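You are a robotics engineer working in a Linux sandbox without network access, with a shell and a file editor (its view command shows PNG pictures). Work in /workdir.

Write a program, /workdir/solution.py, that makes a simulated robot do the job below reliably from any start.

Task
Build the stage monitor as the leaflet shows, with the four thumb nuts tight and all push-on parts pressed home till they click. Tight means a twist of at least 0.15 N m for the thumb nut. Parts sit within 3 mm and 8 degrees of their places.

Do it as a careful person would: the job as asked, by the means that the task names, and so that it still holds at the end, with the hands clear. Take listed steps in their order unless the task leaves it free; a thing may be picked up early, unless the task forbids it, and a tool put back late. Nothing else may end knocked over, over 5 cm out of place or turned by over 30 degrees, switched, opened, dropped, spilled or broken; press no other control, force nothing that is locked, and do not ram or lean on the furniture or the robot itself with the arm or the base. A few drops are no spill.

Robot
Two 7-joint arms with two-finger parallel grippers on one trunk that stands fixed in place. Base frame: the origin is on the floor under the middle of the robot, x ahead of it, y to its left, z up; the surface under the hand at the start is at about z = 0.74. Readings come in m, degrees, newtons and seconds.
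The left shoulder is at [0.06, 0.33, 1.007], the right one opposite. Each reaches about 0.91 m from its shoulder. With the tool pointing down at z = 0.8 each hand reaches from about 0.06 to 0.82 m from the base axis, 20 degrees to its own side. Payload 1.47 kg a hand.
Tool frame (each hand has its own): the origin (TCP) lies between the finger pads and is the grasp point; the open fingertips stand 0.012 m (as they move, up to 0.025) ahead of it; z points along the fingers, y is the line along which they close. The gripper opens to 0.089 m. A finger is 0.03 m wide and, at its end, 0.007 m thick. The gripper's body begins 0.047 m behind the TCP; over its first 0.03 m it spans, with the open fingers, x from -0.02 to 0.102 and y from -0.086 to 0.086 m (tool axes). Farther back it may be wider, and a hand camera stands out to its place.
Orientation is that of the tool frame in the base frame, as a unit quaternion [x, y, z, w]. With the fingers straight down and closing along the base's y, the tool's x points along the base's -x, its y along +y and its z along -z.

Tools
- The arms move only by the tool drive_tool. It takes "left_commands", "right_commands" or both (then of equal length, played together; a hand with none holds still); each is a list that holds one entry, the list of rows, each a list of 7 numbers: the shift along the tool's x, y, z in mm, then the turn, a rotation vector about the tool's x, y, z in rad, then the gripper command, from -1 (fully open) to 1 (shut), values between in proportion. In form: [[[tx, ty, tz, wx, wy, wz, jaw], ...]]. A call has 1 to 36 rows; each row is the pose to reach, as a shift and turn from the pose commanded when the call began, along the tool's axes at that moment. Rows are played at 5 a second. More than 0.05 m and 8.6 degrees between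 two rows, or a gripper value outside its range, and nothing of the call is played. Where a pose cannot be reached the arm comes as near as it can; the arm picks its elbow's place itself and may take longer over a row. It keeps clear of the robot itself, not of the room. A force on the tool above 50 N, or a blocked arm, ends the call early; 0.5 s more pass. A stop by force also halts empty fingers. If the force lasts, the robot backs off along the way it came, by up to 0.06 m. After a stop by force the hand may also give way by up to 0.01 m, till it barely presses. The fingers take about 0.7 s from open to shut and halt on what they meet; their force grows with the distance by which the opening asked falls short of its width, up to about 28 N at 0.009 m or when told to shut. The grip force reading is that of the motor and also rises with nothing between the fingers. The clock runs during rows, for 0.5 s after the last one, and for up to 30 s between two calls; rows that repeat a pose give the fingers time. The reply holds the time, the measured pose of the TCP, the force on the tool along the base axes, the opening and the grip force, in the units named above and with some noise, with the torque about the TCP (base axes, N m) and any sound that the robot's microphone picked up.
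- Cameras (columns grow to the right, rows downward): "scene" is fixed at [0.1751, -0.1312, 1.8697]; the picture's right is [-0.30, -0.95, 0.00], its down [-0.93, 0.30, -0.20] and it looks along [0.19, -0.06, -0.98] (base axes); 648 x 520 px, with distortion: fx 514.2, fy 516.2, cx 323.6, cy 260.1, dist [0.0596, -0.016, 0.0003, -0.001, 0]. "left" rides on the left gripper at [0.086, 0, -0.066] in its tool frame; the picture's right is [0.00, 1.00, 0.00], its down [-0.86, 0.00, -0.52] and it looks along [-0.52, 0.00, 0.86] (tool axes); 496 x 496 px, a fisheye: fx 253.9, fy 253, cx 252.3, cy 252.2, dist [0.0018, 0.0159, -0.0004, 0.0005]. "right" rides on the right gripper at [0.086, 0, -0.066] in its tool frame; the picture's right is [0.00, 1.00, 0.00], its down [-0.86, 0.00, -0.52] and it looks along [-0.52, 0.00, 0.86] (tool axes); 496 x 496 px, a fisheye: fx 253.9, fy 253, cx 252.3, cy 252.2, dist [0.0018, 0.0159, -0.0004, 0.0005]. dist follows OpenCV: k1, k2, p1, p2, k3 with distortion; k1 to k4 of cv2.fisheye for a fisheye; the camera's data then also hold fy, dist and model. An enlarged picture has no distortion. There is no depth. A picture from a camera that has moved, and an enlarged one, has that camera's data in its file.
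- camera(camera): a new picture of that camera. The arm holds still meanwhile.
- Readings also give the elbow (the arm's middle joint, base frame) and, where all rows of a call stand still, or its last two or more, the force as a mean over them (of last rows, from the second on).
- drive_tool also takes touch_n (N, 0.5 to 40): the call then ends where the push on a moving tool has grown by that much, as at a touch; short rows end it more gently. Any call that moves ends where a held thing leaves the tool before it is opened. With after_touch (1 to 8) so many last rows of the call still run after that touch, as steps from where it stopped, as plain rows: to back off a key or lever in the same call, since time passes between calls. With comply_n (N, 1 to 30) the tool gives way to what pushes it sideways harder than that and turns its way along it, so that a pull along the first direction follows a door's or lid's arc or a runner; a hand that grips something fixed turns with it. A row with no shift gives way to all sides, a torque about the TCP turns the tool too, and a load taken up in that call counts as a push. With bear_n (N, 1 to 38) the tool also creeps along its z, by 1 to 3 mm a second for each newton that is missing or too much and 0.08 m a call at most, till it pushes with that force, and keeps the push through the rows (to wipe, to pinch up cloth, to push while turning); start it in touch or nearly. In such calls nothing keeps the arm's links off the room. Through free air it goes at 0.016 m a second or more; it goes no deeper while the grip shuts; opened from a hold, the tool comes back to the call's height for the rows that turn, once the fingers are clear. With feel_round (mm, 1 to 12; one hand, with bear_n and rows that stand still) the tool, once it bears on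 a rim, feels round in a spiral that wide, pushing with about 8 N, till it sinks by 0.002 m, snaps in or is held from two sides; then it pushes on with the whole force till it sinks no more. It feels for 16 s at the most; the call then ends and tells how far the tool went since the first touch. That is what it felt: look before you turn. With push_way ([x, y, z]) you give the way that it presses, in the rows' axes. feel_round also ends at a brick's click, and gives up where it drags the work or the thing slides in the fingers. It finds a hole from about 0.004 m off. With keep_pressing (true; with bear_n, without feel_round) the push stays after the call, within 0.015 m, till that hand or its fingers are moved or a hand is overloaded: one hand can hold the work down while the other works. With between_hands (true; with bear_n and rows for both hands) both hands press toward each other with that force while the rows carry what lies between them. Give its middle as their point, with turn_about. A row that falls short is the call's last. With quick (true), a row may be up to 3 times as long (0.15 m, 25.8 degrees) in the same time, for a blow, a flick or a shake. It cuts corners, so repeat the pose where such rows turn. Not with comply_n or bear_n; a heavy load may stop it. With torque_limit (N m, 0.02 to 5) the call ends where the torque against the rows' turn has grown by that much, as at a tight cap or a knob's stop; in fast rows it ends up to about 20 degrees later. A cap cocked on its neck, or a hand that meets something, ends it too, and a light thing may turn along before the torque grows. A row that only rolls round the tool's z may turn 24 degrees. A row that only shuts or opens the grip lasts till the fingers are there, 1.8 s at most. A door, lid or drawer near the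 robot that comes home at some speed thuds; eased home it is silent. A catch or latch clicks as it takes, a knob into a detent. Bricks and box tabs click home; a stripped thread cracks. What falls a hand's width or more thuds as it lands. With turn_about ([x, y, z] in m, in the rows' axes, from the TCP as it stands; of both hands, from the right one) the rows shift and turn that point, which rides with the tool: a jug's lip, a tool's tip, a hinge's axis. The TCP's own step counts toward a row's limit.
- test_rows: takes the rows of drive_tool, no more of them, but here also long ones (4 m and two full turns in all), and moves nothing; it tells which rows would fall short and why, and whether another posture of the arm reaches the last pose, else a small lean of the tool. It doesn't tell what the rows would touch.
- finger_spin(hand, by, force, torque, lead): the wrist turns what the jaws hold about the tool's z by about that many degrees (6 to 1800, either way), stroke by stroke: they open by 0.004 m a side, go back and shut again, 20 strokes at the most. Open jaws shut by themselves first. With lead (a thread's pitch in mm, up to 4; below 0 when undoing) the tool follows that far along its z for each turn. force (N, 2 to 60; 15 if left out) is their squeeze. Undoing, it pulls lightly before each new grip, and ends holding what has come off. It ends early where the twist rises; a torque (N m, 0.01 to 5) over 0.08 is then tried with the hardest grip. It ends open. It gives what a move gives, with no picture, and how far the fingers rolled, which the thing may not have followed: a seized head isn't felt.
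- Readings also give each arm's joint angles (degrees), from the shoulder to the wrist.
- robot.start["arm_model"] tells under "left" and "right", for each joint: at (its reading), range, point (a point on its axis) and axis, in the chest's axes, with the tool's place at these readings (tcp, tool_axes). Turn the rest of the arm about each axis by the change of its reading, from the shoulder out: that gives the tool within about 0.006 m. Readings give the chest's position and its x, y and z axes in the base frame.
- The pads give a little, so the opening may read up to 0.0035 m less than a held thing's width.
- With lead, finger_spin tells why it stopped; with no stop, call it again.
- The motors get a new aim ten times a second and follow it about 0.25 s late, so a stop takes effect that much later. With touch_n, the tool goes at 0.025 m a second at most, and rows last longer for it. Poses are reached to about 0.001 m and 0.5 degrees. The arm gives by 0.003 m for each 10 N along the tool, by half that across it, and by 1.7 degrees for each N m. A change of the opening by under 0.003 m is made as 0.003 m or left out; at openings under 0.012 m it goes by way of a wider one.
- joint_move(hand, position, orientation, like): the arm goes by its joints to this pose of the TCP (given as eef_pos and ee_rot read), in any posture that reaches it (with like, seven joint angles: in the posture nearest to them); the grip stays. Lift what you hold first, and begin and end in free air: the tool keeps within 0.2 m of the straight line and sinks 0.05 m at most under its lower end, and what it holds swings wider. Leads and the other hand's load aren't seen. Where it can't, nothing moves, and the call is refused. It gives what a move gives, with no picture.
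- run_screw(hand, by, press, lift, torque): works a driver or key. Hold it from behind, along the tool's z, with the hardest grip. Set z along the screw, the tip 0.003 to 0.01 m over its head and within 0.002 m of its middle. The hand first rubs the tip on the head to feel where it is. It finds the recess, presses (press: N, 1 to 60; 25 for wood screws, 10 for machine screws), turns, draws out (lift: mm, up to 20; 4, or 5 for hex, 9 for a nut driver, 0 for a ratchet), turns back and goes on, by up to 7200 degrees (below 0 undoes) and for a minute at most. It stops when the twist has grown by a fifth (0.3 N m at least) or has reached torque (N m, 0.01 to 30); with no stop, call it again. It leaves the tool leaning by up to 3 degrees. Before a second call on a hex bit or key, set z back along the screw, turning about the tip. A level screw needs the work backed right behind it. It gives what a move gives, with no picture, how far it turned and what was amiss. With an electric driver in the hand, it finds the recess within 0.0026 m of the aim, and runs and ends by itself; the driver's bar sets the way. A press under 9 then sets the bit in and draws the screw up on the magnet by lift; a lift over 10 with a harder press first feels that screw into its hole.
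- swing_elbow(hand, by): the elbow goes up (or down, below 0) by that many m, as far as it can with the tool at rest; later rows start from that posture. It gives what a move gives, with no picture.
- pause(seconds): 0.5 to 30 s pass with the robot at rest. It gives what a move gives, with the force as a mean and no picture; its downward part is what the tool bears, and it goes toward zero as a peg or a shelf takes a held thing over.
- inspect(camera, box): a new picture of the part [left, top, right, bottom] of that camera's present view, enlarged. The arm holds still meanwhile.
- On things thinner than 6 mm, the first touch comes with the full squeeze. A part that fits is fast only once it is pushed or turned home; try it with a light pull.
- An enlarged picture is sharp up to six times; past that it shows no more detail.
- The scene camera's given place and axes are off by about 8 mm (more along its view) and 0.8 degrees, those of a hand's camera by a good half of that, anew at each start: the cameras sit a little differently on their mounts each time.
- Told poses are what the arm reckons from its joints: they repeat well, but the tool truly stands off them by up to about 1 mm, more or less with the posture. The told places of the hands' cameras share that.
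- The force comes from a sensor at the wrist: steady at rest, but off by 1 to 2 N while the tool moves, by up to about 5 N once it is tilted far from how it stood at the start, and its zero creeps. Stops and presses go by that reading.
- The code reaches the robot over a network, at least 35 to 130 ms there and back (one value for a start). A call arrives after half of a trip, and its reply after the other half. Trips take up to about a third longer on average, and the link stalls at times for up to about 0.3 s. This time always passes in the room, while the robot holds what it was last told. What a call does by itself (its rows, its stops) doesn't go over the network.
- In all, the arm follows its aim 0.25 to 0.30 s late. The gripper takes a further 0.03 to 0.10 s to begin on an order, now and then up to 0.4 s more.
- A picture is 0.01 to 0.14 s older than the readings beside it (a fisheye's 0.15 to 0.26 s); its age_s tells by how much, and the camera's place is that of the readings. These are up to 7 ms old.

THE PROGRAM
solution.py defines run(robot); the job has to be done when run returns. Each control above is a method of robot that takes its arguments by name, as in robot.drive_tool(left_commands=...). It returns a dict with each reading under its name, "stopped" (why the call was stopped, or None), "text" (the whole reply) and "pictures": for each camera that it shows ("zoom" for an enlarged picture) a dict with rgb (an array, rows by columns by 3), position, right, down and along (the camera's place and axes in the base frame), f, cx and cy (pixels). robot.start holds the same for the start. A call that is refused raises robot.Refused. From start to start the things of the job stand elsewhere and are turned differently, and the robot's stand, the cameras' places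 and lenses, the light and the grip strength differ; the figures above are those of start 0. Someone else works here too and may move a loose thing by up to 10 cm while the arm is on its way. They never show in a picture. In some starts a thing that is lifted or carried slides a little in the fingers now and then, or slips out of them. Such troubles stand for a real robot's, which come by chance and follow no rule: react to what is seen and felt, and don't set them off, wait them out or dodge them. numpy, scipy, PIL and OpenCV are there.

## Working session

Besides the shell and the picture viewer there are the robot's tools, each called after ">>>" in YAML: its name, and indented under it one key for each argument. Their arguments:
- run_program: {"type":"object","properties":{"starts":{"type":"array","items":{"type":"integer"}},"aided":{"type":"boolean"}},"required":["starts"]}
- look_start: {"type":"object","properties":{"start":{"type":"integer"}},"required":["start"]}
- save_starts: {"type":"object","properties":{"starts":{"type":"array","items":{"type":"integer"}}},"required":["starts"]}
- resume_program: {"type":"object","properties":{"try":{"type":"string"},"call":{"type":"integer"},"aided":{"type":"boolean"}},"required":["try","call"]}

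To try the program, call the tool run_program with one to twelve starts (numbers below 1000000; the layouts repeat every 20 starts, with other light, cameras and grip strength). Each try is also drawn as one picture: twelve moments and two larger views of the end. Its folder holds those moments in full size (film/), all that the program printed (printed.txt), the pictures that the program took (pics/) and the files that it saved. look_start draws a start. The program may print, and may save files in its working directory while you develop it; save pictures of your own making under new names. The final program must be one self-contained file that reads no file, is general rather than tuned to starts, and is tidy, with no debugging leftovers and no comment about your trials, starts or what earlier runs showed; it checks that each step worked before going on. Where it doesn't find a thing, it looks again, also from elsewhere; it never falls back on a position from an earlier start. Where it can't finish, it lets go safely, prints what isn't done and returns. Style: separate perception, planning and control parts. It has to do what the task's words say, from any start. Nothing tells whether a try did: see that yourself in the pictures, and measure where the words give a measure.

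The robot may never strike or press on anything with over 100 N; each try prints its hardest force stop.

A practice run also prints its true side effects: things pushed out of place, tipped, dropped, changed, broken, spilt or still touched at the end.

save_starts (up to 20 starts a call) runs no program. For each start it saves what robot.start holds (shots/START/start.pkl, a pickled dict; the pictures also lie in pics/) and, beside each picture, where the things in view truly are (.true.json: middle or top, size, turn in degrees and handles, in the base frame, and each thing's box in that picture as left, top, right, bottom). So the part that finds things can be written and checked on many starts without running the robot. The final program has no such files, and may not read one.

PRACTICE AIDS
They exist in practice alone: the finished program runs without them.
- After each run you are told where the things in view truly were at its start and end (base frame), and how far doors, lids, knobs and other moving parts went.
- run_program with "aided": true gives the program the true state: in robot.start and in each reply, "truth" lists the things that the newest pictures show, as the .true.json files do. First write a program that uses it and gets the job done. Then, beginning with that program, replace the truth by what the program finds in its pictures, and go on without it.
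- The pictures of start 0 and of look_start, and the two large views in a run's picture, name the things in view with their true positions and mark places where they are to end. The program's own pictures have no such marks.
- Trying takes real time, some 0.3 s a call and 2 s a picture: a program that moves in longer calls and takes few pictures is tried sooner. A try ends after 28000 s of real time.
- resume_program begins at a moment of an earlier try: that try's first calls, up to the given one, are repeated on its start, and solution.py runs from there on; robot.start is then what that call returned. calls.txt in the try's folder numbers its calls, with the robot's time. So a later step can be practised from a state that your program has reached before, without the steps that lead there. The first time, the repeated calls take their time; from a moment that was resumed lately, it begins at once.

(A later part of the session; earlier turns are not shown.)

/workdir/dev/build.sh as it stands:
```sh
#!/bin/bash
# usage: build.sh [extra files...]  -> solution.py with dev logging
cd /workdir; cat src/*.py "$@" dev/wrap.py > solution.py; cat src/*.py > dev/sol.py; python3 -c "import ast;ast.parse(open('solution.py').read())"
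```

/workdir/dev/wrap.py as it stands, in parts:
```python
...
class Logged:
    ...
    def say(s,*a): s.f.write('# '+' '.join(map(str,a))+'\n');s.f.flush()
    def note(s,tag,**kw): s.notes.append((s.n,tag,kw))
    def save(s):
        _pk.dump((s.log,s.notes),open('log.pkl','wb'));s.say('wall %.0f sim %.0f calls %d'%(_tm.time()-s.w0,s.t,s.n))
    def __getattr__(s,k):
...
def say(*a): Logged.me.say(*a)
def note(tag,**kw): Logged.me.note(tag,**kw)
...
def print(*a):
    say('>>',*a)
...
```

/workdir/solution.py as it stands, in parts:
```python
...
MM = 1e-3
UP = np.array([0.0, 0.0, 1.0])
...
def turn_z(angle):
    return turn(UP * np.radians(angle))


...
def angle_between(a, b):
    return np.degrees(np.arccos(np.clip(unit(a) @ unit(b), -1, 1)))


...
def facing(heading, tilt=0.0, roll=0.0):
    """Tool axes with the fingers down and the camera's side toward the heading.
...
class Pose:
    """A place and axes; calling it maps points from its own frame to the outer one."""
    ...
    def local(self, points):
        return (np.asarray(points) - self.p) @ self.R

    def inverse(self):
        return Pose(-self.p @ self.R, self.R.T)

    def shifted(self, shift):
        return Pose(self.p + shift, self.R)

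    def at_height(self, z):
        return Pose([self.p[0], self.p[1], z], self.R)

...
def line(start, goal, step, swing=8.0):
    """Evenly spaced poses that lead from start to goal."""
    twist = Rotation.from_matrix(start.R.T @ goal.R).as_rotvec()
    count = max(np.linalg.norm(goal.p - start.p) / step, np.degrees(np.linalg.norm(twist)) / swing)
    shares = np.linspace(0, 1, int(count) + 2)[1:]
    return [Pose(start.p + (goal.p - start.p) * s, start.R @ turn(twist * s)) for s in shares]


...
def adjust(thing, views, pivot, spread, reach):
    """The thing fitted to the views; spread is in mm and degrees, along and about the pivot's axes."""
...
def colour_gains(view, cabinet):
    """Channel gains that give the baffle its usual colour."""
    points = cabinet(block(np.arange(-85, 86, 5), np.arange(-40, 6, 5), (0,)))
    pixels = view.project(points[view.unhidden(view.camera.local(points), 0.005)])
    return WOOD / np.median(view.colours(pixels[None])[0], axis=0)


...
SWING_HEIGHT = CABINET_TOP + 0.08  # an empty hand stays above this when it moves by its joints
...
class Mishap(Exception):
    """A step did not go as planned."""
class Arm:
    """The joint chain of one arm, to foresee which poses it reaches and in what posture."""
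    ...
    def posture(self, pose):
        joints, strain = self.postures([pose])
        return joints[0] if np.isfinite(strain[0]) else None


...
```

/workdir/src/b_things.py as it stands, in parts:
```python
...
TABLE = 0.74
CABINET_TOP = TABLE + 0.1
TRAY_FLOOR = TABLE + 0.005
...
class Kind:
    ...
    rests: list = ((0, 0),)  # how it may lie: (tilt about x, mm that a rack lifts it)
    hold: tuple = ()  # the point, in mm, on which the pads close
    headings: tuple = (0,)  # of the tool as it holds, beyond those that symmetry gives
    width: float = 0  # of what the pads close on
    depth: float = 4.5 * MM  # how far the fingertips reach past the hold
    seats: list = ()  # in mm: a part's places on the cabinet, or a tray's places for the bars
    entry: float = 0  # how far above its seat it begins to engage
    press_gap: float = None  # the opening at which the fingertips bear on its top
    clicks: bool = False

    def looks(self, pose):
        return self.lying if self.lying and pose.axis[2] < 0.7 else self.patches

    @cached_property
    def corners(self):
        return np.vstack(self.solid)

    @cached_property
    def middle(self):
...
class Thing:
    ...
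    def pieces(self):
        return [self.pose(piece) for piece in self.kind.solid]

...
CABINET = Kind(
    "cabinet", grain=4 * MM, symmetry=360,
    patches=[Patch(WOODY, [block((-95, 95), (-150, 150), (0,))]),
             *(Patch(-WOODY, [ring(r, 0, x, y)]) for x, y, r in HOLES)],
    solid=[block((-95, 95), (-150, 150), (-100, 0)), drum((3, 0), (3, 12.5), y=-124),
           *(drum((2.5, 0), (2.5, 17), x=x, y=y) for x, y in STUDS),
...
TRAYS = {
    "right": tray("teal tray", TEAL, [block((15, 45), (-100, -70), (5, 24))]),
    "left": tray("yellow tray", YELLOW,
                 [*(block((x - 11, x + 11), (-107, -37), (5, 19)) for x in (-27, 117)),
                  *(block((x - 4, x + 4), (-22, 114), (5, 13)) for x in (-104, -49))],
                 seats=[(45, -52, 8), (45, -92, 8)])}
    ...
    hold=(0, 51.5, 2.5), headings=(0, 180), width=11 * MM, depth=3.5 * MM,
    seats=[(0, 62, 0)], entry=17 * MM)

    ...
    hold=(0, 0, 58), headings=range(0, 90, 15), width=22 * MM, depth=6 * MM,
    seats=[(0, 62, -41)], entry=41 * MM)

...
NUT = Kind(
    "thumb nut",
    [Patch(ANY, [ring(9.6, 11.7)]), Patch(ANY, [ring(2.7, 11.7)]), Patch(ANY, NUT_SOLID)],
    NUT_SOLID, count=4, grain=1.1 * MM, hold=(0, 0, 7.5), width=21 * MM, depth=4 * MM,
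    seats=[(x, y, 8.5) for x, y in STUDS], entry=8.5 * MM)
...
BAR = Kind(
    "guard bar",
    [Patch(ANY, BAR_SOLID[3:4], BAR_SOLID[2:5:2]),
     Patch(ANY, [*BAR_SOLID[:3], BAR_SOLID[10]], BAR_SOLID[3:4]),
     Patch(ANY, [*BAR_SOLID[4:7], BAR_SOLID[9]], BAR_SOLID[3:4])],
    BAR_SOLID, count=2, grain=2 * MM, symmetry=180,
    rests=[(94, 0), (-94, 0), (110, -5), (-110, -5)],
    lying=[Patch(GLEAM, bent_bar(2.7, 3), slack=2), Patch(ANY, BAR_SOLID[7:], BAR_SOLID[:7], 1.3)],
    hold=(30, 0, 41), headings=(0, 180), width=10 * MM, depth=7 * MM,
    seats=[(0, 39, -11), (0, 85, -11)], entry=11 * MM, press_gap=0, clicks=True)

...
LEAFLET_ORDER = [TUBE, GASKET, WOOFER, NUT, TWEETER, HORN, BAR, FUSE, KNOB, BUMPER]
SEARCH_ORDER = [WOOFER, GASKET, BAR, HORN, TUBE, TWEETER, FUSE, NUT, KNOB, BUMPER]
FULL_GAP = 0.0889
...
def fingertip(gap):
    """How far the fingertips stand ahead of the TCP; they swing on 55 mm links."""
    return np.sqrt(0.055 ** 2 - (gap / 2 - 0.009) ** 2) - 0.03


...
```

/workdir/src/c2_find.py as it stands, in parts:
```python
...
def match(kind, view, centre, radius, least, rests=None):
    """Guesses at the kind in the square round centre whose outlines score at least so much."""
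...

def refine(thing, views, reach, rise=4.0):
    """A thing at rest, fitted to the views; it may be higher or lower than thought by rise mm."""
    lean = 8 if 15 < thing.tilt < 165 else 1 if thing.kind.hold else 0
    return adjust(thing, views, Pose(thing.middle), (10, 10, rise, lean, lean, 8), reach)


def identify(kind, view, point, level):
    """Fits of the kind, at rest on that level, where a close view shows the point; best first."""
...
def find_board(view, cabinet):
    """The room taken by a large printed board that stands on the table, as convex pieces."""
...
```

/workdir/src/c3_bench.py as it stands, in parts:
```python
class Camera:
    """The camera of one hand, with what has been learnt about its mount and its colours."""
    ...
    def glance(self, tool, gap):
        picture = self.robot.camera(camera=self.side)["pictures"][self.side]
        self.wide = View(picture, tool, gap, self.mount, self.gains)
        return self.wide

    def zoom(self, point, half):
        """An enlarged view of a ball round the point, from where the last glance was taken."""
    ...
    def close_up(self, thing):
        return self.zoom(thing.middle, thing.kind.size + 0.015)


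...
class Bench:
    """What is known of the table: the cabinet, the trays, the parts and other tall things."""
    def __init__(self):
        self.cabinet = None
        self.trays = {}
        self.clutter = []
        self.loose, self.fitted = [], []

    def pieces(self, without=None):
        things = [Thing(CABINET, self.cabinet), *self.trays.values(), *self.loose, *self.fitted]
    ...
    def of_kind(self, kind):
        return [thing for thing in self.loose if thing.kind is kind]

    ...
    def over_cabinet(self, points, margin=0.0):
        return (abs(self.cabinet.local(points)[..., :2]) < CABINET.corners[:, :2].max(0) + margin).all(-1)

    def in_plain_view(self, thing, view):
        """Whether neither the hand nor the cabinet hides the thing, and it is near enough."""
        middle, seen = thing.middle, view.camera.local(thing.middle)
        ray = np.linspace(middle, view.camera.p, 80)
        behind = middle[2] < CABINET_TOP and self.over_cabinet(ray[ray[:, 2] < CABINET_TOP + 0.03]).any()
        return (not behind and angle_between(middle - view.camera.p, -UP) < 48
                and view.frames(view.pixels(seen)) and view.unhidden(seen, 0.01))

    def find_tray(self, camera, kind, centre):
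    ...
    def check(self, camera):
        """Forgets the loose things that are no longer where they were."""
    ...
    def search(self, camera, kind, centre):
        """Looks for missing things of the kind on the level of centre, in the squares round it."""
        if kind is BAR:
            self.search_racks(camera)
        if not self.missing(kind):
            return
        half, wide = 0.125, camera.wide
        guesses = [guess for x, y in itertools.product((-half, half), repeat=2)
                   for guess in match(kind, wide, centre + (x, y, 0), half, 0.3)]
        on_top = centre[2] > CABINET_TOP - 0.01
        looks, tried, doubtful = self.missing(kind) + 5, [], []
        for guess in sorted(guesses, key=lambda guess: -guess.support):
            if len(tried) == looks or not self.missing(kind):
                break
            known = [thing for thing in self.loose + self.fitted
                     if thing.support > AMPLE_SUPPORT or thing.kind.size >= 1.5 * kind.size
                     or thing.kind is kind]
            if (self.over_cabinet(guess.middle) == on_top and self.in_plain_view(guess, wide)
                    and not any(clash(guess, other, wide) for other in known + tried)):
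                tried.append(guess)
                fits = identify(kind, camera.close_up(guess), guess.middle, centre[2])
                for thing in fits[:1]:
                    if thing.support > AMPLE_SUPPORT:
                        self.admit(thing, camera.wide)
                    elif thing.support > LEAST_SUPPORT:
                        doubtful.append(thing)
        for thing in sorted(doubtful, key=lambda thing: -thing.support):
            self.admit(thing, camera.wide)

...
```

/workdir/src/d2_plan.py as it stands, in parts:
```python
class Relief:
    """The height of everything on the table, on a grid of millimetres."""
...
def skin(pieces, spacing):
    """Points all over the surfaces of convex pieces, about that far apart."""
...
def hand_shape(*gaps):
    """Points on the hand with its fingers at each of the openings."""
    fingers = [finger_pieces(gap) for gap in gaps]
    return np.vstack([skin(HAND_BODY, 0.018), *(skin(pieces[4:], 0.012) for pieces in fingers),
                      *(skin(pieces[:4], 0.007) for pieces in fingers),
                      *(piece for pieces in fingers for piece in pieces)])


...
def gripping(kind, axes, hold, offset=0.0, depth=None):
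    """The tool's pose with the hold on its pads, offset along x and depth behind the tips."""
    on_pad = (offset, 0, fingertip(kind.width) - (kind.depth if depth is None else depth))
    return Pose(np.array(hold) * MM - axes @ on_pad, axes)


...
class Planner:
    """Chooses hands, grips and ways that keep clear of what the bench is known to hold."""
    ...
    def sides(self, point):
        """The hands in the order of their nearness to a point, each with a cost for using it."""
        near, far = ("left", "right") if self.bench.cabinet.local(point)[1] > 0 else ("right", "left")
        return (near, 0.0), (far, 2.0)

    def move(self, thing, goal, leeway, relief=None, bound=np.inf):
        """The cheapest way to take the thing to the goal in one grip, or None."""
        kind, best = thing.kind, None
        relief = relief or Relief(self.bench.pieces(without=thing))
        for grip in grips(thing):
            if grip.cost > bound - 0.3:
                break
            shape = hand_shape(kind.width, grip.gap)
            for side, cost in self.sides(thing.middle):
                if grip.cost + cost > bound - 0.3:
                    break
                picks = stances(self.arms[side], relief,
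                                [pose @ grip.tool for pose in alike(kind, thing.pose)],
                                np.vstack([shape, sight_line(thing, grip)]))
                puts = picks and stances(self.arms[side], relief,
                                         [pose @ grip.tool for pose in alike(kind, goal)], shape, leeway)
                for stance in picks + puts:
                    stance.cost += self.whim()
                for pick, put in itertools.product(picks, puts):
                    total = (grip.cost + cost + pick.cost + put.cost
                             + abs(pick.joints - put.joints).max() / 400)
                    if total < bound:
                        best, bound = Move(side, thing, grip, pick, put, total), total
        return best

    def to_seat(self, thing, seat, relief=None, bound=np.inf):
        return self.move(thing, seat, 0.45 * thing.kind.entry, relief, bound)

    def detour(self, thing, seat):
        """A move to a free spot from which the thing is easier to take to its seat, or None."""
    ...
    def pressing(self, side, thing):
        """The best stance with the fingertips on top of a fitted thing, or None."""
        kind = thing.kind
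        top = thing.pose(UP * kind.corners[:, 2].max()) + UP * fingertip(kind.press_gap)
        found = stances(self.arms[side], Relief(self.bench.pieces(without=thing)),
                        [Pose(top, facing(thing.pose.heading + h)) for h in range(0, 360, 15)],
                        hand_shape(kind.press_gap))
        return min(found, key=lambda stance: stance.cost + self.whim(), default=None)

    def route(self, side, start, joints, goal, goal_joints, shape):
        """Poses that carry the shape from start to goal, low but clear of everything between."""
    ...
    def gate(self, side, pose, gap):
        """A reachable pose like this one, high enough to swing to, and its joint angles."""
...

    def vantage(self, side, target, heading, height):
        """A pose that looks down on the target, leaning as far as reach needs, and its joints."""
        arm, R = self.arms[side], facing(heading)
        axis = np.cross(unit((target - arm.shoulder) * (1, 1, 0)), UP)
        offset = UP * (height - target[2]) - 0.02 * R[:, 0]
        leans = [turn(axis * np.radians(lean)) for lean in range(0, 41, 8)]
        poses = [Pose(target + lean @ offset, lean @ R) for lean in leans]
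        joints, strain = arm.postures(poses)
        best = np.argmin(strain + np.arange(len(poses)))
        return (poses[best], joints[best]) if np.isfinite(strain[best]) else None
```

View /tmp/a.png

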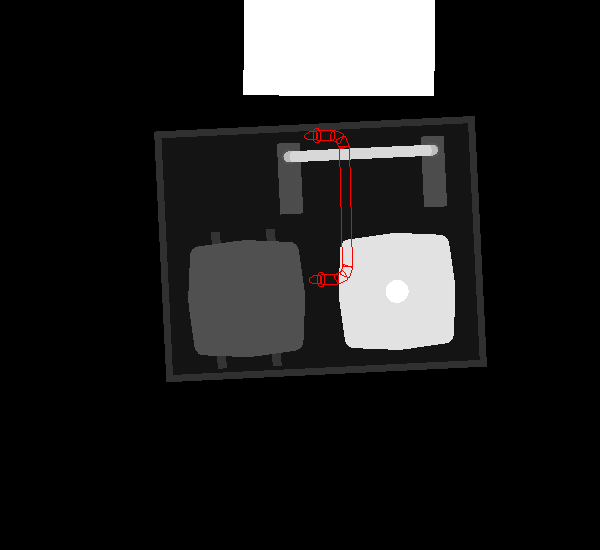

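```bash
cd /workdir && python3 - <<'EOF'
def sub(f,a,b):
    s=open(f).read();assert s.count(a)==1,(f,a,s.count(a));open(f,'w').write(s.replace(a,b))
sub('src/b_things.py','rests=[(94, 0), (-94, 0), (110, -5), (-110, -5)],','rests=[(94, 0), (-94, 0), (110, 0), (-110, 0)],')
sub('src/c2_find.py','def refine(thing, views, reach, rise=4.0):','def refine(thing, views, reach, rise=1.5):')
sub('src/c3_bench.py','''        self.loose, self.fitted = [], []

''','''        self.loose = []
        self.built = []  # the kind and seat of each part that is in place

    def seat(self, place):
        return self.cabinet @ Pose(np.array(place) * MM)

    @property
    def fitted(self):
        return [Thing(kind, self.seat(place)) for kind, place in self.built]

''')
sub('src/c3_bench.py','''    def in_plain_view(self''','''    def level(self, point):
        """The height of the surface under a point."""
        if self.over_cabinet(point):
            return CABINET_TOP
        on_tray = any((abs(tray.pose.local(point)[:2]) < tray.kind.corners[:, :2].max(0)).all()
                      for tray in self.trays.values())
        return TRAY_FLOOR if on_tray or not self.trays else TABLE

    def sight_cabinet(self, views, point):
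        """Takes the cabinet's pose anew, so that it agrees with this camera round the point."""
        level = Pose(self.cabinet.at_height(CABINET_TOP).p, turn_z(self.cabinet.heading))
        now = adjust(Thing(CABINET, level), views, Pose(point), (2, 2, 1, 0, 0, 0.5), 3 * MM)
        self.cabinet = now.pose
        return now.support

    def in_plain_view(self''')
sub('src/c3_bench.py','''                fits = identify(kind, camera.close_up(guess), guess.middle, centre[2])
''','''                level = self.level(guess.pose(kind.core))
                fits = identify(kind, camera.close_up(guess), guess.middle, level)
''')
# planner: the pressing stance ignores the fitted thing by being planned before it is entered
sub('src/d2_plan.py','''Relief(self.bench.pieces(without=thing)),
                        [Pose(top''','''Relief(self.bench.pieces()),
                        [Pose(top''')
sub('src/d2_plan.py','''on top of a fitted thing, or None."""''','''on top of a part in its seat, or None."""''')
sub('src/d2_plan.py','''        return (near, 0.0), (far, 2.0)''','''        return (near, 0.0), (far, 2.0 if abs(self.bench.cabinet.local(point)[1]) < 0.22 else np.inf)''')
sub('src/d2_plan.py','''                if grip.cost + cost > bound - 0.3:
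                    break
''','''                if grip.cost + cost >= bound - 0.3:
                    break
''')
EOF
cat > src/e_hand.py <<'EOF'
# ======================================================================================
# Control
# ======================================================================================

class Hand:
    """Moves one arm and its gripper, and keeps their latest readings."""

    def __init__(self, robot, side):
        self.robot, self.side = robot, side
        self.arm, self.camera = Arm(robot.start, side), Camera(robot, side)
        self.jaw, self.clicks, self.parked = -1.0, 0, False
        self.read(robot.start)

    def read(self, reply):
        self.pose = Pose(reply[f"{self.side}_eef_pos"],
                         Rotation.from_quat(reply[f"{self.side}_ee_rot"]).as_matrix())
        self.joints = np.array(reply[f"{self.side}_joint angles"])
        self.force = np.array(reply[f"{self.side}_contact_force"])
        self.gap = reply[f"{self.side}_finger_gap"]
        self.clicks += sum(line.count("snap") for line in reply["text"].splitlines()
                           if line.startswith("heard"))
        return reply["stopped"]

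    def order(self, control, **arguments):
        """Calls one of the robot's controls; tells why it stopped early, if it did."""
        try:
            return self.read(getattr(self.robot, control)(**arguments))
        except self.robot.Refused as refusal:
            raise Mishap(f"the {self.side} arm refused a move: {refusal}") from refusal

    def drive(self, poses, **options):
        """Goes through the poses, taken from where the tool is."""
        for first in range(0, len(poses), 36):
            steps = [self.pose.inverse() @ pose for pose in poses[first:first + 36]]
            rows = [[*(step.p / MM).tolist(), *Rotation.from_matrix(step.R).as_rotvec().tolist(),
                     self.jaw] for step in steps]
            stopped = self.order("drive_tool", **{f"{self.side}_commands": [rows]}, **options)
            if stopped:
                return stopped
        return None

    def follow(self, poses):
        """Goes through the poses in free air and comes to rest."""
        stopped = self.drive([*poses, poses[-1]])
        if stopped:
            raise Mishap(f"the {self.side} hand {stopped}")

    def glide(self, goal, step=0.03):
        self.follow(line(self.pose, goal, step))

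    def settle(self, goal):
        """Comes to the goal more exactly than a single move does."""
        for _ in range(4):
            self.glide(goal, 0.01)
            error = self.pose.inverse() @ goal
            if np.linalg.norm(np.r_[error.p, 0.07 * cv2.Rodrigues(error.R)[0][:, 0]]) < 0.4 * MM:
                break

    def swing(self, goal, joints):
        stopped = self.order("joint_move", hand=self.side, position=goal.p.tolist(), like=joints.tolist(),
                             orientation=Rotation.from_matrix(goal.R).as_quat().tolist())
        if stopped:
            raise Mishap(f"the {self.side} hand {stopped}")

    def feel(self, goal, force, step=3 * MM):
        """Moves toward the goal till it is there or pushes with the force; tells if it touched."""
        return bool(self.drive([*line(self.pose, goal, step), goal], touch_n=force))

    def set_gap(self, gap):
        self.jaw = float(np.clip(1 - 2 * gap / FULL_GAP, -1, 1))
        self.drive([self.pose] * 2)

    def holds(self, kind):
        return self.jaw == 1 and abs(self.gap - kind.width + MM) < 3.5 * MM

    def screw(self, angle, torque, pitch):
        """Turns what is between the fingers clockwise; tells whether the torque was reached."""
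        stopped = self.order("finger_spin", hand=self.side, by=angle, force=15, torque=torque, lead=pitch)
        self.jaw = 1 - 2 * self.gap / FULL_GAP
        return "torque asked" in (stopped or "")

    def look(self):
        self.order("pause", seconds=0.5)
        return self.camera.glance(self.pose, self.gap)


class Crew:
    """Both hands; moves them about the bench, one at a time."""

    def __init__(self, robot, bench):
        self.bench = bench
        self.hands = {side: Hand(robot, side) for side in TRAYS}
        self.planner = Planner({side: hand.arm for side, hand in self.hands.items()}, bench)

    def call(self, side):
        """The hand of that side, with the other one out of its way."""
        for hand in self.hands.values():
            if hand.side != side:
                self.park(hand)
        self.hands[side].parked = False
        return self.hands[side]

    def park(self, hand):
        if not hand.parked:
            self.swing(hand, *self.planner.parking(hand.side))
            hand.parked = True

    def carry(self, hand, goal, joints, load=()):
        """Goes to the goal over whatever is in the way; load holds points of what the hand holds."""
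        shape = np.vstack([hand_shape(round(hand.gap, 3)), np.reshape(load, (-1, 3))])
        hand.follow(self.planner.route(hand.side, hand.pose, hand.joints, goal, joints, shape))

    def rise(self, hand):
        if hand.pose(hand_shape(round(hand.gap, 3)))[:, 2].min() < SWING_HEIGHT - 0.01:
            self.carry(hand, self.planner.gate(hand.side, hand.pose, round(hand.gap, 3))[0], hand.joints)

    def swing(self, hand, goal, joints):
        self.rise(hand)
        hand.swing(goal, joints)

    def look_at(self, side, target, heading, height):
        """The hand's camera after a look down on the target, or None if the arm cannot get there."""
        vantage = self.planner.vantage(side, target, heading, height)
        if vantage is None:
            return None
        hand = self.call(side)
        self.swing(hand, *vantage)
        hand.look()
        return hand.camera


EOF
cat > src/f_scout.py <<'EOF'
# ======================================================================================
# The job
# ======================================================================================

class Scout:
    """Sends the hands' cameras round the table to find what is on it."""

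    OVERVIEWS = [("right", 0.5, -0.25, 180), ("right", 0.45, -0.2, -90), ("left", 0.5, 0.1, 180),
                 ("right", 0.45, -0.5, 180)]
    CALIBRATION_VIEWS = [(180, 1.05, 0.0), (-90, 0.98, -0.07), (0, 1.05, 0.05), (90, 0.98, 0.07),
                         (-135, 1.0, -0.05)]
    # From a tray's middle: ahead, away from the cabinet, the tool's heading and its height.
    SURVEY_VIEWS = [(0, 0.03, 180, 1.05), (0, 0, 0, 1.0), (-0.1, 0.15, 180, 1.0), (0.1, 0.15, 180, 1.0),
                    (0.14, -0.1, 180, 1.0), (-0.14, -0.1, 90, 1.0), (0, 0, -90, 0.95)]

    def __init__(self, crew):
        self.crew, self.bench = crew, crew.bench

    def get_bearings(self):
        self.find_cabinet()
        for side, spread in (("right", 10 * MM), ("left", 2 * MM)):
            self.calibrate(side, spread)
            self.survey(side, self.SURVEY_VIEWS[0], SEARCH_ORDER)
        self.find(SEARCH_ORDER)

    def find_cabinet(self):
        for side, x, y, heading in self.OVERVIEWS:
            centre = np.array([x, y, CABINET_TOP])
            camera = self.crew.look_at(side, centre, heading, 1.1)
            guesses = match(CABINET, camera.wide, centre, 0.22, 0.35) if camera else []
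            if guesses:
                self.bench.cabinet = guesses[0].pose
                return
        raise Mishap("the cabinet is not to be seen")

    def calibrate(self, side, spread):
        """Learns how the camera sits on its mount, and where the cabinet is, from several sides."""
        bench, hand, views = self.bench, self.crew.call(side), []
        hand.set_gap(0)
        hand.camera.mount = np.zeros(6)
        for heading, height, along in self.CALIBRATION_VIEWS:
            camera = self.crew.look_at(side, bench.cabinet((0, along, 0)), heading, height)
            if camera and not views:
                camera.gains = camera.wide.gains = np.float32(colour_gains(camera.wide, bench.cabinet))
                bench.clutter = bench.clutter or find_board(camera.wide, bench.cabinet)
            if camera:
                views += [camera.zoom(bench.cabinet((0, y, 0)), 0.11) for y in (-0.075, 0.075)]
        hand.camera.mount, bench.cabinet, support = calibrate(views, bench.cabinet, spread)
        if np.median(support) < 0.4:
            raise Mishap(f"the {side} camera does not show the cabinet clearly")

    def survey(self, side, place, kinds):
        """Takes one look at the table on that side of the cabinet."""
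        bench, outward = self.bench, 1 if side == "left" else -1
        ahead, away, heading, height = place
        tray = bench.trays.get(TRAYS[side])
        middle = tray.pose.p if tray else bench.cabinet.p + (0, 0.3 * outward, 0)
        centre = np.array([middle[0] + ahead, middle[1] + away * outward, TRAY_FLOOR])
        camera = self.crew.look_at(side, centre, heading, height)
        if camera:
            if tray is None:
                bench.find_tray(camera, TRAYS[side], middle)
            self.search(camera, kinds, centre)

    def search(self, camera, kinds, centre):
        self.bench.check(camera)
        for kind in kinds:
            self.bench.search(camera, kind, centre)

    def find(self, kinds, near=None):
        """Looks round till no part of these kinds is missing: first near a point, then everywhere."""
        bench = self.bench

        def missing():
            return [kind for kind in kinds if bench.missing(kind)]

        if near is not None and missing():
            self.look_round(near, missing())
        for place in self.SURVEY_VIEWS[1:] + self.SURVEY_VIEWS[:1]:
            for side in TRAYS:
                if any(kind.side == side for kind in missing()):
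                    self.survey(side, place, missing())

    def look_round(self, point, kinds):
        side = self.crew.planner.sides(point)[0][0]
        camera = self.crew.look_at(side, point, 180, point[2] + 0.27)
        if camera:
            self.search(camera, kinds, np.r_[point[:2], self.bench.level(point)])


EOF
cat > src/g_job.py <<'EOF'
@dataclass
class Load:
    """A part in a hand: its pose in the tool's frame, and the move that it is on."""
    hand: Hand
    held: Pose
    move: Move

    @property
    def kind(self):
        return self.move.thing.kind

    @property
    def thing(self):
        return Thing(self.kind, self.hand.pose @ self.held)

    @property
    def shape(self):
        return self.held(skin(self.kind.solid, 0.008))


class Builder:
    """Takes the parts to their seats and fastens them."""

    TRIES = 7
    NUT_TORQUE, NUT_PITCH = 0.22, 0.8

    def __init__(self, robot):
        self.bench = Bench()
        self.crew = Crew(robot, self.bench)
        self.scout, self.planner = Scout(self.crew), self.crew.planner
        self.load, self.last_seen = None, None

    def build(self):
        self.scout.get_bearings()
        for kind in LEAFLET_ORDER:
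            for place in kind.seats:
                self.fit(kind, place)

    def fit(self, kind, place):
        for attempt in range(self.TRIES):
            self.planner.daring = 0.5 * attempt
            try:
                self.scout.find([kind], self.last_seen)
                self.fetch(kind, place)
                hand = self.insert(place)
                self.fasten(hand, kind, place)
                self.bench.built.append((kind, place))
                return
            except Mishap as mishap:
                print(f"{kind.name}: {mishap}")
                self.recover()
        raise Mishap(f"the {kind.name} could not be fitted")

    def fetch(self, kind, place):
        """Takes up a part of the kind in a grip that can bring it to its seat."""
        things, seat = self.bench.of_kind(kind), self.bench.seat(place)
        if not things:
            raise Mishap("it is nowhere to be seen")
        move = None
        for thing in things:
            if kind is not BAR or thing.tilt < 45:
                move = self.planner.to_seat(thing, seat, bound=move.cost if move else 8) or move
        if move:
            return self.pick(move)
        for thing in things:
            if kind is BAR:
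                relay = self.planner.relay(thing, seat)
                if relay:
                    self.pick(relay[0])
                    return self.hand_over(relay[1])
            elif move := self.planner.detour(thing, seat):
                self.pick(move)
                self.set_down(move.aim, move.put.joints)
                return self.fetch(kind, place)
        raise Mishap("no hand can get a grip on it")

    def sight(self, hand, thing, views):
        """The thing as a new look shows it, together with earlier views."""
        hand.look()
        views.append(hand.camera.close_up(thing))
        now = refine(thing, views, 4 * MM)
        if now.support < max(0.55 * thing.support, 0.3):
            raise Mishap("it is no longer where it was")
        return Thing(thing.kind, now.pose, thing.support)

    def pick(self, move):
        hand, thing, kind = self.crew.call(move.side), move.thing, move.thing.kind
        hold = thing.pose(np.array(kind.hold) * MM)
        self.last_seen = thing.middle

        def grip_pose(now):
            twist = now.pose.R @ thing.pose.R.T
            spin = turn_z(np.degrees(np.arctan2(twist[1, 0] - twist[0, 1], twist[0, 0] + twist[1, 1])))
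            return Pose(now.pose(np.array(kind.hold) * MM), spin) @ move.pick.tool.shifted(-hold)

        self.crew.rise(hand)
        hand.set_gap(move.grip.gap)
        self.crew.swing(hand, *self.planner.gate(move.side, move.pick.tool, move.grip.gap))
        views = []
        try:
            now = self.sight(hand, thing, views)
            clear = thing.pose(kind.corners)[:, 2].max() - hold[2] + kind.depth + 0.012
            self.crew.carry(hand, grip_pose(now).shifted(UP * clear), move.pick.joints)
            now = self.sight(hand, now, views)
        finally:
            self.bench.loose.remove(thing)
        tool = grip_pose(now)
        if hand.feel(tool, 5):
            if hand.pose.p[2] > tool.p[2] + 3.5 * MM:
                raise Mishap("the fingers met something on the way down")
            hand.glide(hand.pose.shifted(UP * MM))
        self.grip(hand, now, move)

    def grip(self, hand, thing, move):
        hand.set_gap(0)
        held = hand.pose.inverse() @ thing.pose
        if not hand.holds(thing.kind):
            hand.set_gap(move.grip.gap)
            raise Mishap("the fingers did not close on it")
        planned = move.pick.tool.inverse() @ move.thing.pose
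        hold = np.array(thing.kind.hold) * MM
        self.load = Load(hand, held.shifted((0, (planned(hold) - held(hold))[1], 0)), move)

    def carry(self, goal, joints):
        """Takes the load to that pose."""
        load = self.load
        self.crew.carry(load.hand, goal @ load.held.inverse(), joints, load.shape)
        self.check_load()

    def check_load(self):
        if not self.load.hand.holds(self.load.kind):
            raise Mishap("it slipped out of the fingers")

    def sight_load(self, view, spread):
        """Takes anew how the load sits in the fingers."""
        load = self.load
        pivot = load.hand.pose @ Pose((0, 0, fingertip(load.kind.width) - load.kind.depth))
        now = adjust(load.thing, [view], pivot, spread, 3 * MM)
        load.held = load.hand.pose.inverse() @ now.pose
        return now.support

    def let_go(self):
        load, self.load = self.load, None
        self.last_seen = load.thing.middle
        load.hand.set_gap(load.move.grip.gap)

    def set_down(self, pose, joints):
        """Lays the load down at that pose, and finds it there."""
        load = self.load
        self.carry(pose.shifted(UP * 0.012), joints)
        load.hand.feel(load.hand.pose.shifted(-UP * 0.016), 4)
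        self.let_go()
        self.scout.find([load.kind], self.last_seen)

    def hand_over(self, move):
        """Holds up the bar that is in one hand, and takes it with the other."""
        giver = self.load
        self.carry(giver.move.aim, giver.move.put.joints)
        giver.hand.look()
        self.sight_load(giver.hand.camera.close_up(giver.thing), (3, 1, 1, 10, 3, 1))
        giver.hand.glide(giver.move.aim @ giver.held.inverse())
        hand, thing = self.crew.hands[move.side], giver.thing
        hand.parked = False
        hand.set_gap(move.grip.gap)
        standoff = move.pick.tool @ Pose((0, 0, -0.09))
        hand.swing(standoff, move.pick.joints)
        views = []
        for back in (0.03, 0):
            hand.look()
            views.append(hand.camera.close_up(thing))
            thing = adjust(thing, views, hand.pose.inverse().inverse(), (3, 3, 3, 4, 2, 2), 4 * MM)
            if hand.feel(thing.pose @ move.grip.tool @ Pose((0, 0, -back)), 5, 5 * MM):
                hand.glide(standoff)
                raise Mishap("the hands met")
        self.grip(hand, thing, move)
        giver.hand.set_gap(giver.move.grip.gap)
        giver.hand.glide(giver.hand.pose @ Pose((0, 0, -0.07)))
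        self.crew.park(giver.hand)

    def insert(self, place):
        """Lets the load down into its seat and lets go; gives the hand."""
        load, bench = self.load, self.bench
        hand, kind, move = load.hand, load.kind, load.move
        aim = bench.cabinet.inverse() @ move.aim
        for attempt in range(3):
            self.carry((bench.cabinet @ aim).shifted(UP * (kind.entry + 0.006)), move.put.joints)
            wide = hand.look()
            view = hand.camera.close_up(load.thing)
            bench.sight_cabinet([wide], bench.seat(place).p)
            self.sight_load(view, (3, 1, 0.7, 1.5, 4, 3))
            tool = bench.cabinet @ aim @ load.held.inverse()
            hand.settle(tool.shifted(UP * (kind.entry + 0.003)))
            hand.feel(tool.shifted(UP * (move.put.lift or -2 * MM)), 5, 2 * MM)
            self.check_load()
            if hand.pose.p[2] - tool.p[2] < kind.entry - 1.8 * MM:
                self.let_go()
                return hand
            hand.glide(tool.shifted(UP * (kind.entry + 0.006)))
        raise Mishap("it does not go into its seat")

    def fasten(self, hand, kind, place):
        thing = Thing(kind, self.bench.seat(place))
        if kind is NUT:
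            self.tighten(hand, thing)
        elif kind.press_gap is not None:
            self.press_home(hand, thing)
        self.inspect(hand, thing)

    def tighten(self, hand, nut):
        upright = gripping(NUT, facing(hand.pose.heading), NUT.hold)
        hand.settle(upright.shifted(nut.pose.p + UP * 5.6 * MM))
        if not any(hand.screw(1800, self.NUT_TORQUE, self.NUT_PITCH) for _ in range(4)):
            raise Mishap("it turns without getting tight")

    def press_home(self, hand, thing):
        kind, stance = thing.kind, self.planner.pressing(hand.side, thing)
        if stance is None:
            raise Mishap("the fingers cannot get onto it")
        hand.glide(hand.pose.shifted(UP * 0.03))
        if abs(hand.joints - stance.joints).max() > 60:
            self.crew.swing(hand, *self.planner.gate(hand.side, stance.tool, kind.press_gap))
        hand.set_gap(kind.press_gap)
        self.crew.carry(hand, stance.tool.shifted(UP * 0.016), stance.joints)
        hand.feel(stance.tool.shifted(-UP * 0.004), 4, 2 * MM)
        for force in (20, 32, 40):
            hand.feel(stance.tool.shifted(-UP * 0.018), force, MM)
            if hand.clicks or not kind.clicks:
                break
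        hand.glide(stance.tool.shifted(UP * 0.005))
        hand.feel(stance.tool.shifted(-UP * 0.004), 4, MM)
        clicks, hand.clicks = hand.clicks, 0
        say('press', kind.name, 'clicks', clicks, 'high', round((hand.pose.p[2] - stance.tool.p[2]) / MM, 1))

    def inspect(self, hand, thing):
        self.crew.rise(hand)
        hand.look()
        refine(thing, [hand.camera.close_up(thing)], 3 * MM)

    def recover(self):
        if self.load and self.load.hand.holds(self.load.kind):
            self.set_down(self.load.move.thing.pose, self.load.move.pick.joints)
        elif self.load:
            self.let_go()

    def stand_clear(self):
        for hand in self.crew.hands.values():
            self.crew.rise(hand)


def run(robot):
    builder = Builder(robot)
    try:
        builder.build()
    except Mishap as mishap:
        print(f"Stopped: {mishap}")
    builder.stand_clear()
EOF
python3 - <<'EOF'
def sub(f,a,b):
    s=open(f).read();assert s.count(a)==1,(f,a,s.count(a));open(f,'w').write(s.replace(a,b))
sub('/workdir/src/d2_plan.py','''    def vantage(self''','''    def parking(self, side):
        """A pose that leaves the cabinet and the far tray to the other hand, and its joint angles."""
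        middle = self.bench.cabinet.p[1] if self.bench.cabinet else -0.2
        pose = Pose((0.3, middle - 0.43 * self.arms[side].mirror, 1.05), facing(180))
        return pose, self.arms[side].posture(pose)

    def vantage(self''')
sub('/workdir/src/b_things.py','''    clicks: bool = False
''','''    clicks: bool = False
    side: str = "right"  # of the cabinet, where it is looked for first
''')
sub('/workdir/src/b_things.py','seats=[(0, 62, 0)], entry=17 * MM)','seats=[(0, 62, 0)], entry=17 * MM, side="left")')
sub('/workdir/src/b_things.py','seats=[(0, 62, -41)], entry=41 * MM)','seats=[(0, 62, -41)], entry=41 * MM, side="left")')
sub('/workdir/src/b_things.py','entry=11 * MM, press_gap=0, clicks=True)','entry=11 * MM, press_gap=0, clicks=True, side="left")')
sub('/workdir/src/f_scout.py','self.survey(side, self.SURVEY_VIEWS[0], SEARCH_ORDER)','self.survey(side, self.SURVEY_VIEWS[0], [kind for kind in SEARCH_ORDER if kind.side == side])')
for f in ('d2_plan',):
    s=open('/workdir/src/%s.py'%f).read().rstrip('\n')+'\n\n\n';open('/workdir/src/%s.py'%f,'w').write(s)
EOF
cat > dev/probe.py <<'EOF'


# ---------------------------------------------------------------- dev probes
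import base64 as _b64
def _f(v,n=1): return '['+' '.join('%.*f'%(n,x) for x in v)+']'
def _pp(P): return (P.p.copy(),P.R.copy())
def _wrap(owner,name,after=None,before=None):
    f=owner[name] if isinstance(owner,dict) else getattr(owner,name)
    def g(*a,**k):
        if before: before(*a,**k)
        t=_tm.process_time();r=f(*a,**k);g.dt=_tm.process_time()-t
        if after: after(r,*a,**k)
        return r
    if isinstance(owner,dict): owner[name]=g
    else: setattr(owner,name,g)
def _viewinit(r,v,picture,tool,gap,mount,gains):
    v.n=Logged.me.n;note('view',tool=_pp(tool),gap=gap,mount=np.array(mount),gains=np.array(gains))
_wrap(View,'__init__',_viewinit)
def _adj(r,thing,views,pivot,spread,reach):
    import sys
    who=sys._getframe(2).f_code.co_name
    if who=='refine': who=sys._getframe(3).f_code.co_name
    note('adjust',who=who,kind=thing.kind.name,views=[v.n for v in views],a=_pp(thing.pose),b=_pp(r.pose),pivot=_pp(pivot),spread=spread,reach=reach,support=r.support)
    if who in('<listcomp>','<genexpr>','identify','check','search_racks'): return
    x=pivot.inverse()@r.pose@thing.pose.inverse()@pivot
    say(who,thing.kind.name,[v.n for v in views],'s%.2f'%r.support,_f(x.p*1e3),_f(Rotation.from_matrix(x.R).as_rotvec(degrees=True)),'at',_f(r.middle*1e3),'t%.0f'%r.tilt)
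_wrap(globals(),'adjust',_adj)
_wrap(globals(),'calibrate',lambda r,*a:say('calib',_f(r[0][:3]*1e3),_f(np.degrees(r[0][3:]),2),_f(r[1].p*1e3),'%.2f'%r[1].heading,_f(r[2],2)))
_wrap(globals(),'find_board',lambda r,*a:say('board',[np.round(p[:2,:2],3).tolist() for p in r]))
_wrap(Scout,'search',lambda r,s,c,kinds,centre:say('search',_f(centre,2),'missing',[k.name for k in SEARCH_ORDER if s.bench.missing(k)],'weak',['%s %.2f %s'%(t.kind.name,t.support,_f(t.middle*1e3,0)) for t in s.bench.loose if t.support<.65]))
def _desc(m):
    return '%s %s t%.0f c%.1f(g%.1f p%.1f u%.1f) gap%.0f h%.0f/%.0f t%.0f/%.0f lift%.1f'%(m.side[0],_f(m.thing.middle*1e3,0),m.thing.tilt,m.cost,m.grip.cost,m.pick.cost,m.put.cost,m.grip.gap*1e3,m.pick.tool.heading,m.put.tool.heading,angle_between(m.pick.tool.axis,-UP),angle_between(m.put.tool.axis,-UP),m.put.lift*1e3)
_wrap(Builder,'pick',before=lambda s,m:say('PICK',_desc(m)))
def _state(s):
    b=s.bench
    return dict(cab=_pp(b.cabinet),things=[(t.kind.name,*_pp(t.pose),t.support) for t in [*b.trays.values(),*b.loose]],clutter=b.clutter,built=[(k.name,p) for k,p in b.built],
      hands={n:(h.camera.mount,h.camera.gains,h.jaw,h.parked) for n,h in s.crew.hands.items()})
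def _fit(s,kind,place): say('====',kind.name,place,'call',Logged.me.n);note('state',**_state(s));Logged.me.save(False)
_wrap(Builder,'fit',before=_fit)
def _feel(r,h,goal,force,step=0): say('   feel',force,'short %.1f'%((h.pose.p[2]-goal.p[2])*1e3),'side',_f((h.pose.p-goal.p)[:2]*1e3),'T' if r else '')
_wrap(Hand,'feel',_feel)
RESUME=None
def _restore(scout):
    st=_pk.loads(_b64.b64decode(RESUME));b=scout.bench;K={k.name:k for k in [*LEAFLET_ORDER,*TRAYS.values()]}
    b.cabinet=Pose(*st['cab']);b.clutter=st['clutter'];b.built=[(K[n],p) for n,p in st['built']]
    for n,p,R,s in st['things']:
        t=Thing(K[n],Pose(p,R),s)
        if 'tray' in n: b.trays[t.kind]=t
        else: b.loose.append(t)
    for n,(m,g,j,p) in st['hands'].items():
        h=scout.crew.hands[n];h.camera.mount,h.camera.gains,h.jaw,h.parked=m,g,j,p
    f=Builder.fit
    Builder.fit=lambda s,k,p:None if (k,p) in s.bench.built else f(s,k,p)
_gb=Scout.get_bearings
Scout.get_bearings=lambda s:_restore(s) if RESUME else _gb(s)
EOF
sed -i "s/def save(s):/def save(s,end=True):/; s/;s.say('wall %.0f sim %.0f calls %d'%(_tm.time()-s.w0,s.t,s.n))/;end and s.say('wall %.0f sim %.0f calls %d'%(_tm.time()-s.w0,s.t,s.n))/" dev/wrap.py
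./dev/build.sh dev/probe.py; grep -n "def save" -A1 dev/wrap.py; python3 -m pyflakes solution.py 2>&1 | head
```

```text
15:    def save(s,end=True):
16-        _pk.dump((s.log,s.notes),open('log.pkl','wb'));end and s.say('wall %.0f sim %.0f calls %d'%(_tm.time()-s.w0,s.t,s.n))
python3.13: No module named pyflakes
```

>>> run_program:
  starts: [3,5]
  aided: true

```text
start 3: the program ran to its end; ended at 520 s after 300 calls; force stops 0; side effects: none; picture: runs/015_start3/film.png
truly, at the start (base frame, m): woofer gasket middle [0.41, 0.152, 0.755], turned -94.0 degrees; yellow-cone woofer middle [0.561, 0.142, 0.782], turned -94.0 degrees; dome tweeter middle [0.587, -0.445, 0.763], turned -90.0 degrees; port tube middle [0.603, -0.529, 0.764], turned 153.0 degrees; port tube middle [0.587, -0.6, 0.774], turned -90.0 degrees; thumb nut middle [0.43, -0.43, 0.751], turned -90.0 degrees; thumb nut middle [0.43, -0.486, 0.751], turned -90.0 degrees; thumb nut middle [0.457, -0.551, 0.751], turned 100.0 degrees; thumb nut middle [0.43, -0.598, 0.751], turned -90.0 degrees; tweeter horn middle [0.482, -0.456, 0.757], turned -91.0 degrees; guard bar middle [0.524, 0.046, 0.771], turned -94.0 degrees; guard bar middle [0.522, 0.004, 0.771], turned -94.0 degrees; rubber bumper middle [0.456, -0.667, 0.748], turned -13.0 degrees; rubber bumper middle [0.375, -0.472, 0.753], turned -40.0 degrees; rubber bumper middle [0.402, -0.547, 0.753], turned 4.0 degrees; rubber bumper middle [0.357, -0.566, 0.753], turned 10.0 degrees
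truly, at the end (base frame, m): woofer gasket middle [0.49, -0.143, 0.842], turned 0.0 degrees; yellow-cone woofer middle [0.491, -0.143, 0.836], turned 0.0 degrees; dome tweeter middle [0.587, -0.445, 0.763], turned -90.0 degrees; port tube middle [0.552, -0.287, 0.821], turned -46.0 degrees; port tube middle [0.428, -0.287, 0.821], turned -16.0 degrees; thumb nut middle [0.43, -0.43, 0.751], turned -90.0 degrees; thumb nut middle [0.445, -0.188, 0.854], turned -37.0 degrees; thumb nut middle [0.457, -0.551, 0.751], turned 100.0 degrees; thumb nut middle [0.43, -0.598, 0.751], turned -90.0 degrees; tweeter horn middle [0.482, -0.456, 0.757], turned -91.0 degrees; guard bar middle [0.524, 0.046, 0.771], turned -94.0 degrees; guard bar middle [0.522, 0.004, 0.771], turned -94.0 degrees; rubber bumper middle [0.456, -0.667, 0.748], turned -13.0 degrees; rubber bumper middle [0.375, -0.472, 0.753], turned -40.0 degrees; rubber bumper middle [0.402, -0.547, 0.753], turned 4.0 degrees; rubber bumper middle [0.357, -0.566, 0.753], turned 10.0 degrees

start 5: the program ran to its end; ended at 231 s after 174 calls; force stops 0; side effects: none; picture: runs/015_start5/film.png
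truly, at the start (base frame, m): woofer gasket middle [0.419, 0.087, 0.755], turned -91.0 degrees; yellow-cone woofer middle [0.571, 0.083, 0.782], turned -91.0 degrees; dome tweeter middle [0.587, -0.495, 0.763], turned -90.0 degrees; port tube middle [0.582, -0.557, 0.764], turned 30.0 degrees; port tube middle [0.554, -0.659, 0.764], turned 84.0 degrees; thumb nut middle [0.43, -0.48, 0.751], turned -90.0 degrees; thumb nut middle [0.468, -0.616, 0.751], turned -163.0 degrees; thumb nut middle [0.6, -0.621, 0.751], turned -20.0 degrees; thumb nut middle [0.514, -0.615, 0.751], turned -85.0 degrees; tweeter horn middle [0.505, -0.495, 0.757], turned -90.0 degrees; guard bar middle [0.538, -0.014, 0.771], turned -91.0 degrees; guard bar middle [0.537, -0.056, 0.771], turned -91.0 degrees; rubber bumper middle [0.36, -0.48, 0.753], turned -90.0 degrees; rubber bumper middle [0.37, -0.721, 0.748], turned -48.0 degrees; rubber bumper middle [0.349, -0.597, 0.753], turned -25.0 degrees; rubber bumper middle [0.36, -0.648, 0.753], turned -90.0 degrees
truly, at the end (base frame, m): woofer gasket middle [0.49, -0.193, 0.842], turned 90.0 degrees; yellow-cone woofer middle [0.571, 0.083, 0.782], turned -91.0 degrees; dome tweeter middle [0.587, -0.495, 0.763], turned -90.0 degrees; port tube middle [0.428, -0.337, 0.821], turned -133.0 degrees; port tube middle [0.552, -0.337, 0.821], turned -44.0 degrees; thumb nut middle [0.43, -0.48, 0.751], turned -90.0 degrees; thumb nut middle [0.468, -0.616, 0.751], turned -163.0 degrees; thumb nut middle [0.6, -0.621, 0.751], turned -20.0 degrees; thumb nut middle [0.514, -0.615, 0.751], turned -85.0 degrees; tweeter horn middle [0.505, -0.495, 0.757], turned -90.0 degrees; guard bar middle [0.538, -0.014, 0.771], turned -91.0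 degrees; guard bar middle [0.537, -0.056, 0.771], turned -91.0 degrees; rubber bumper middle [0.36, -0.48, 0.753], turned -90.0 degrees; rubber bumper middle [0.37, -0.721, 0.748], turned -48.0 degrees; rubber bumper middle [0.349, -0.597, 0.753], turned -25.0 degrees; rubber bumper middle [0.36, -0.648, 0.753], turned -90.0 degrees
```

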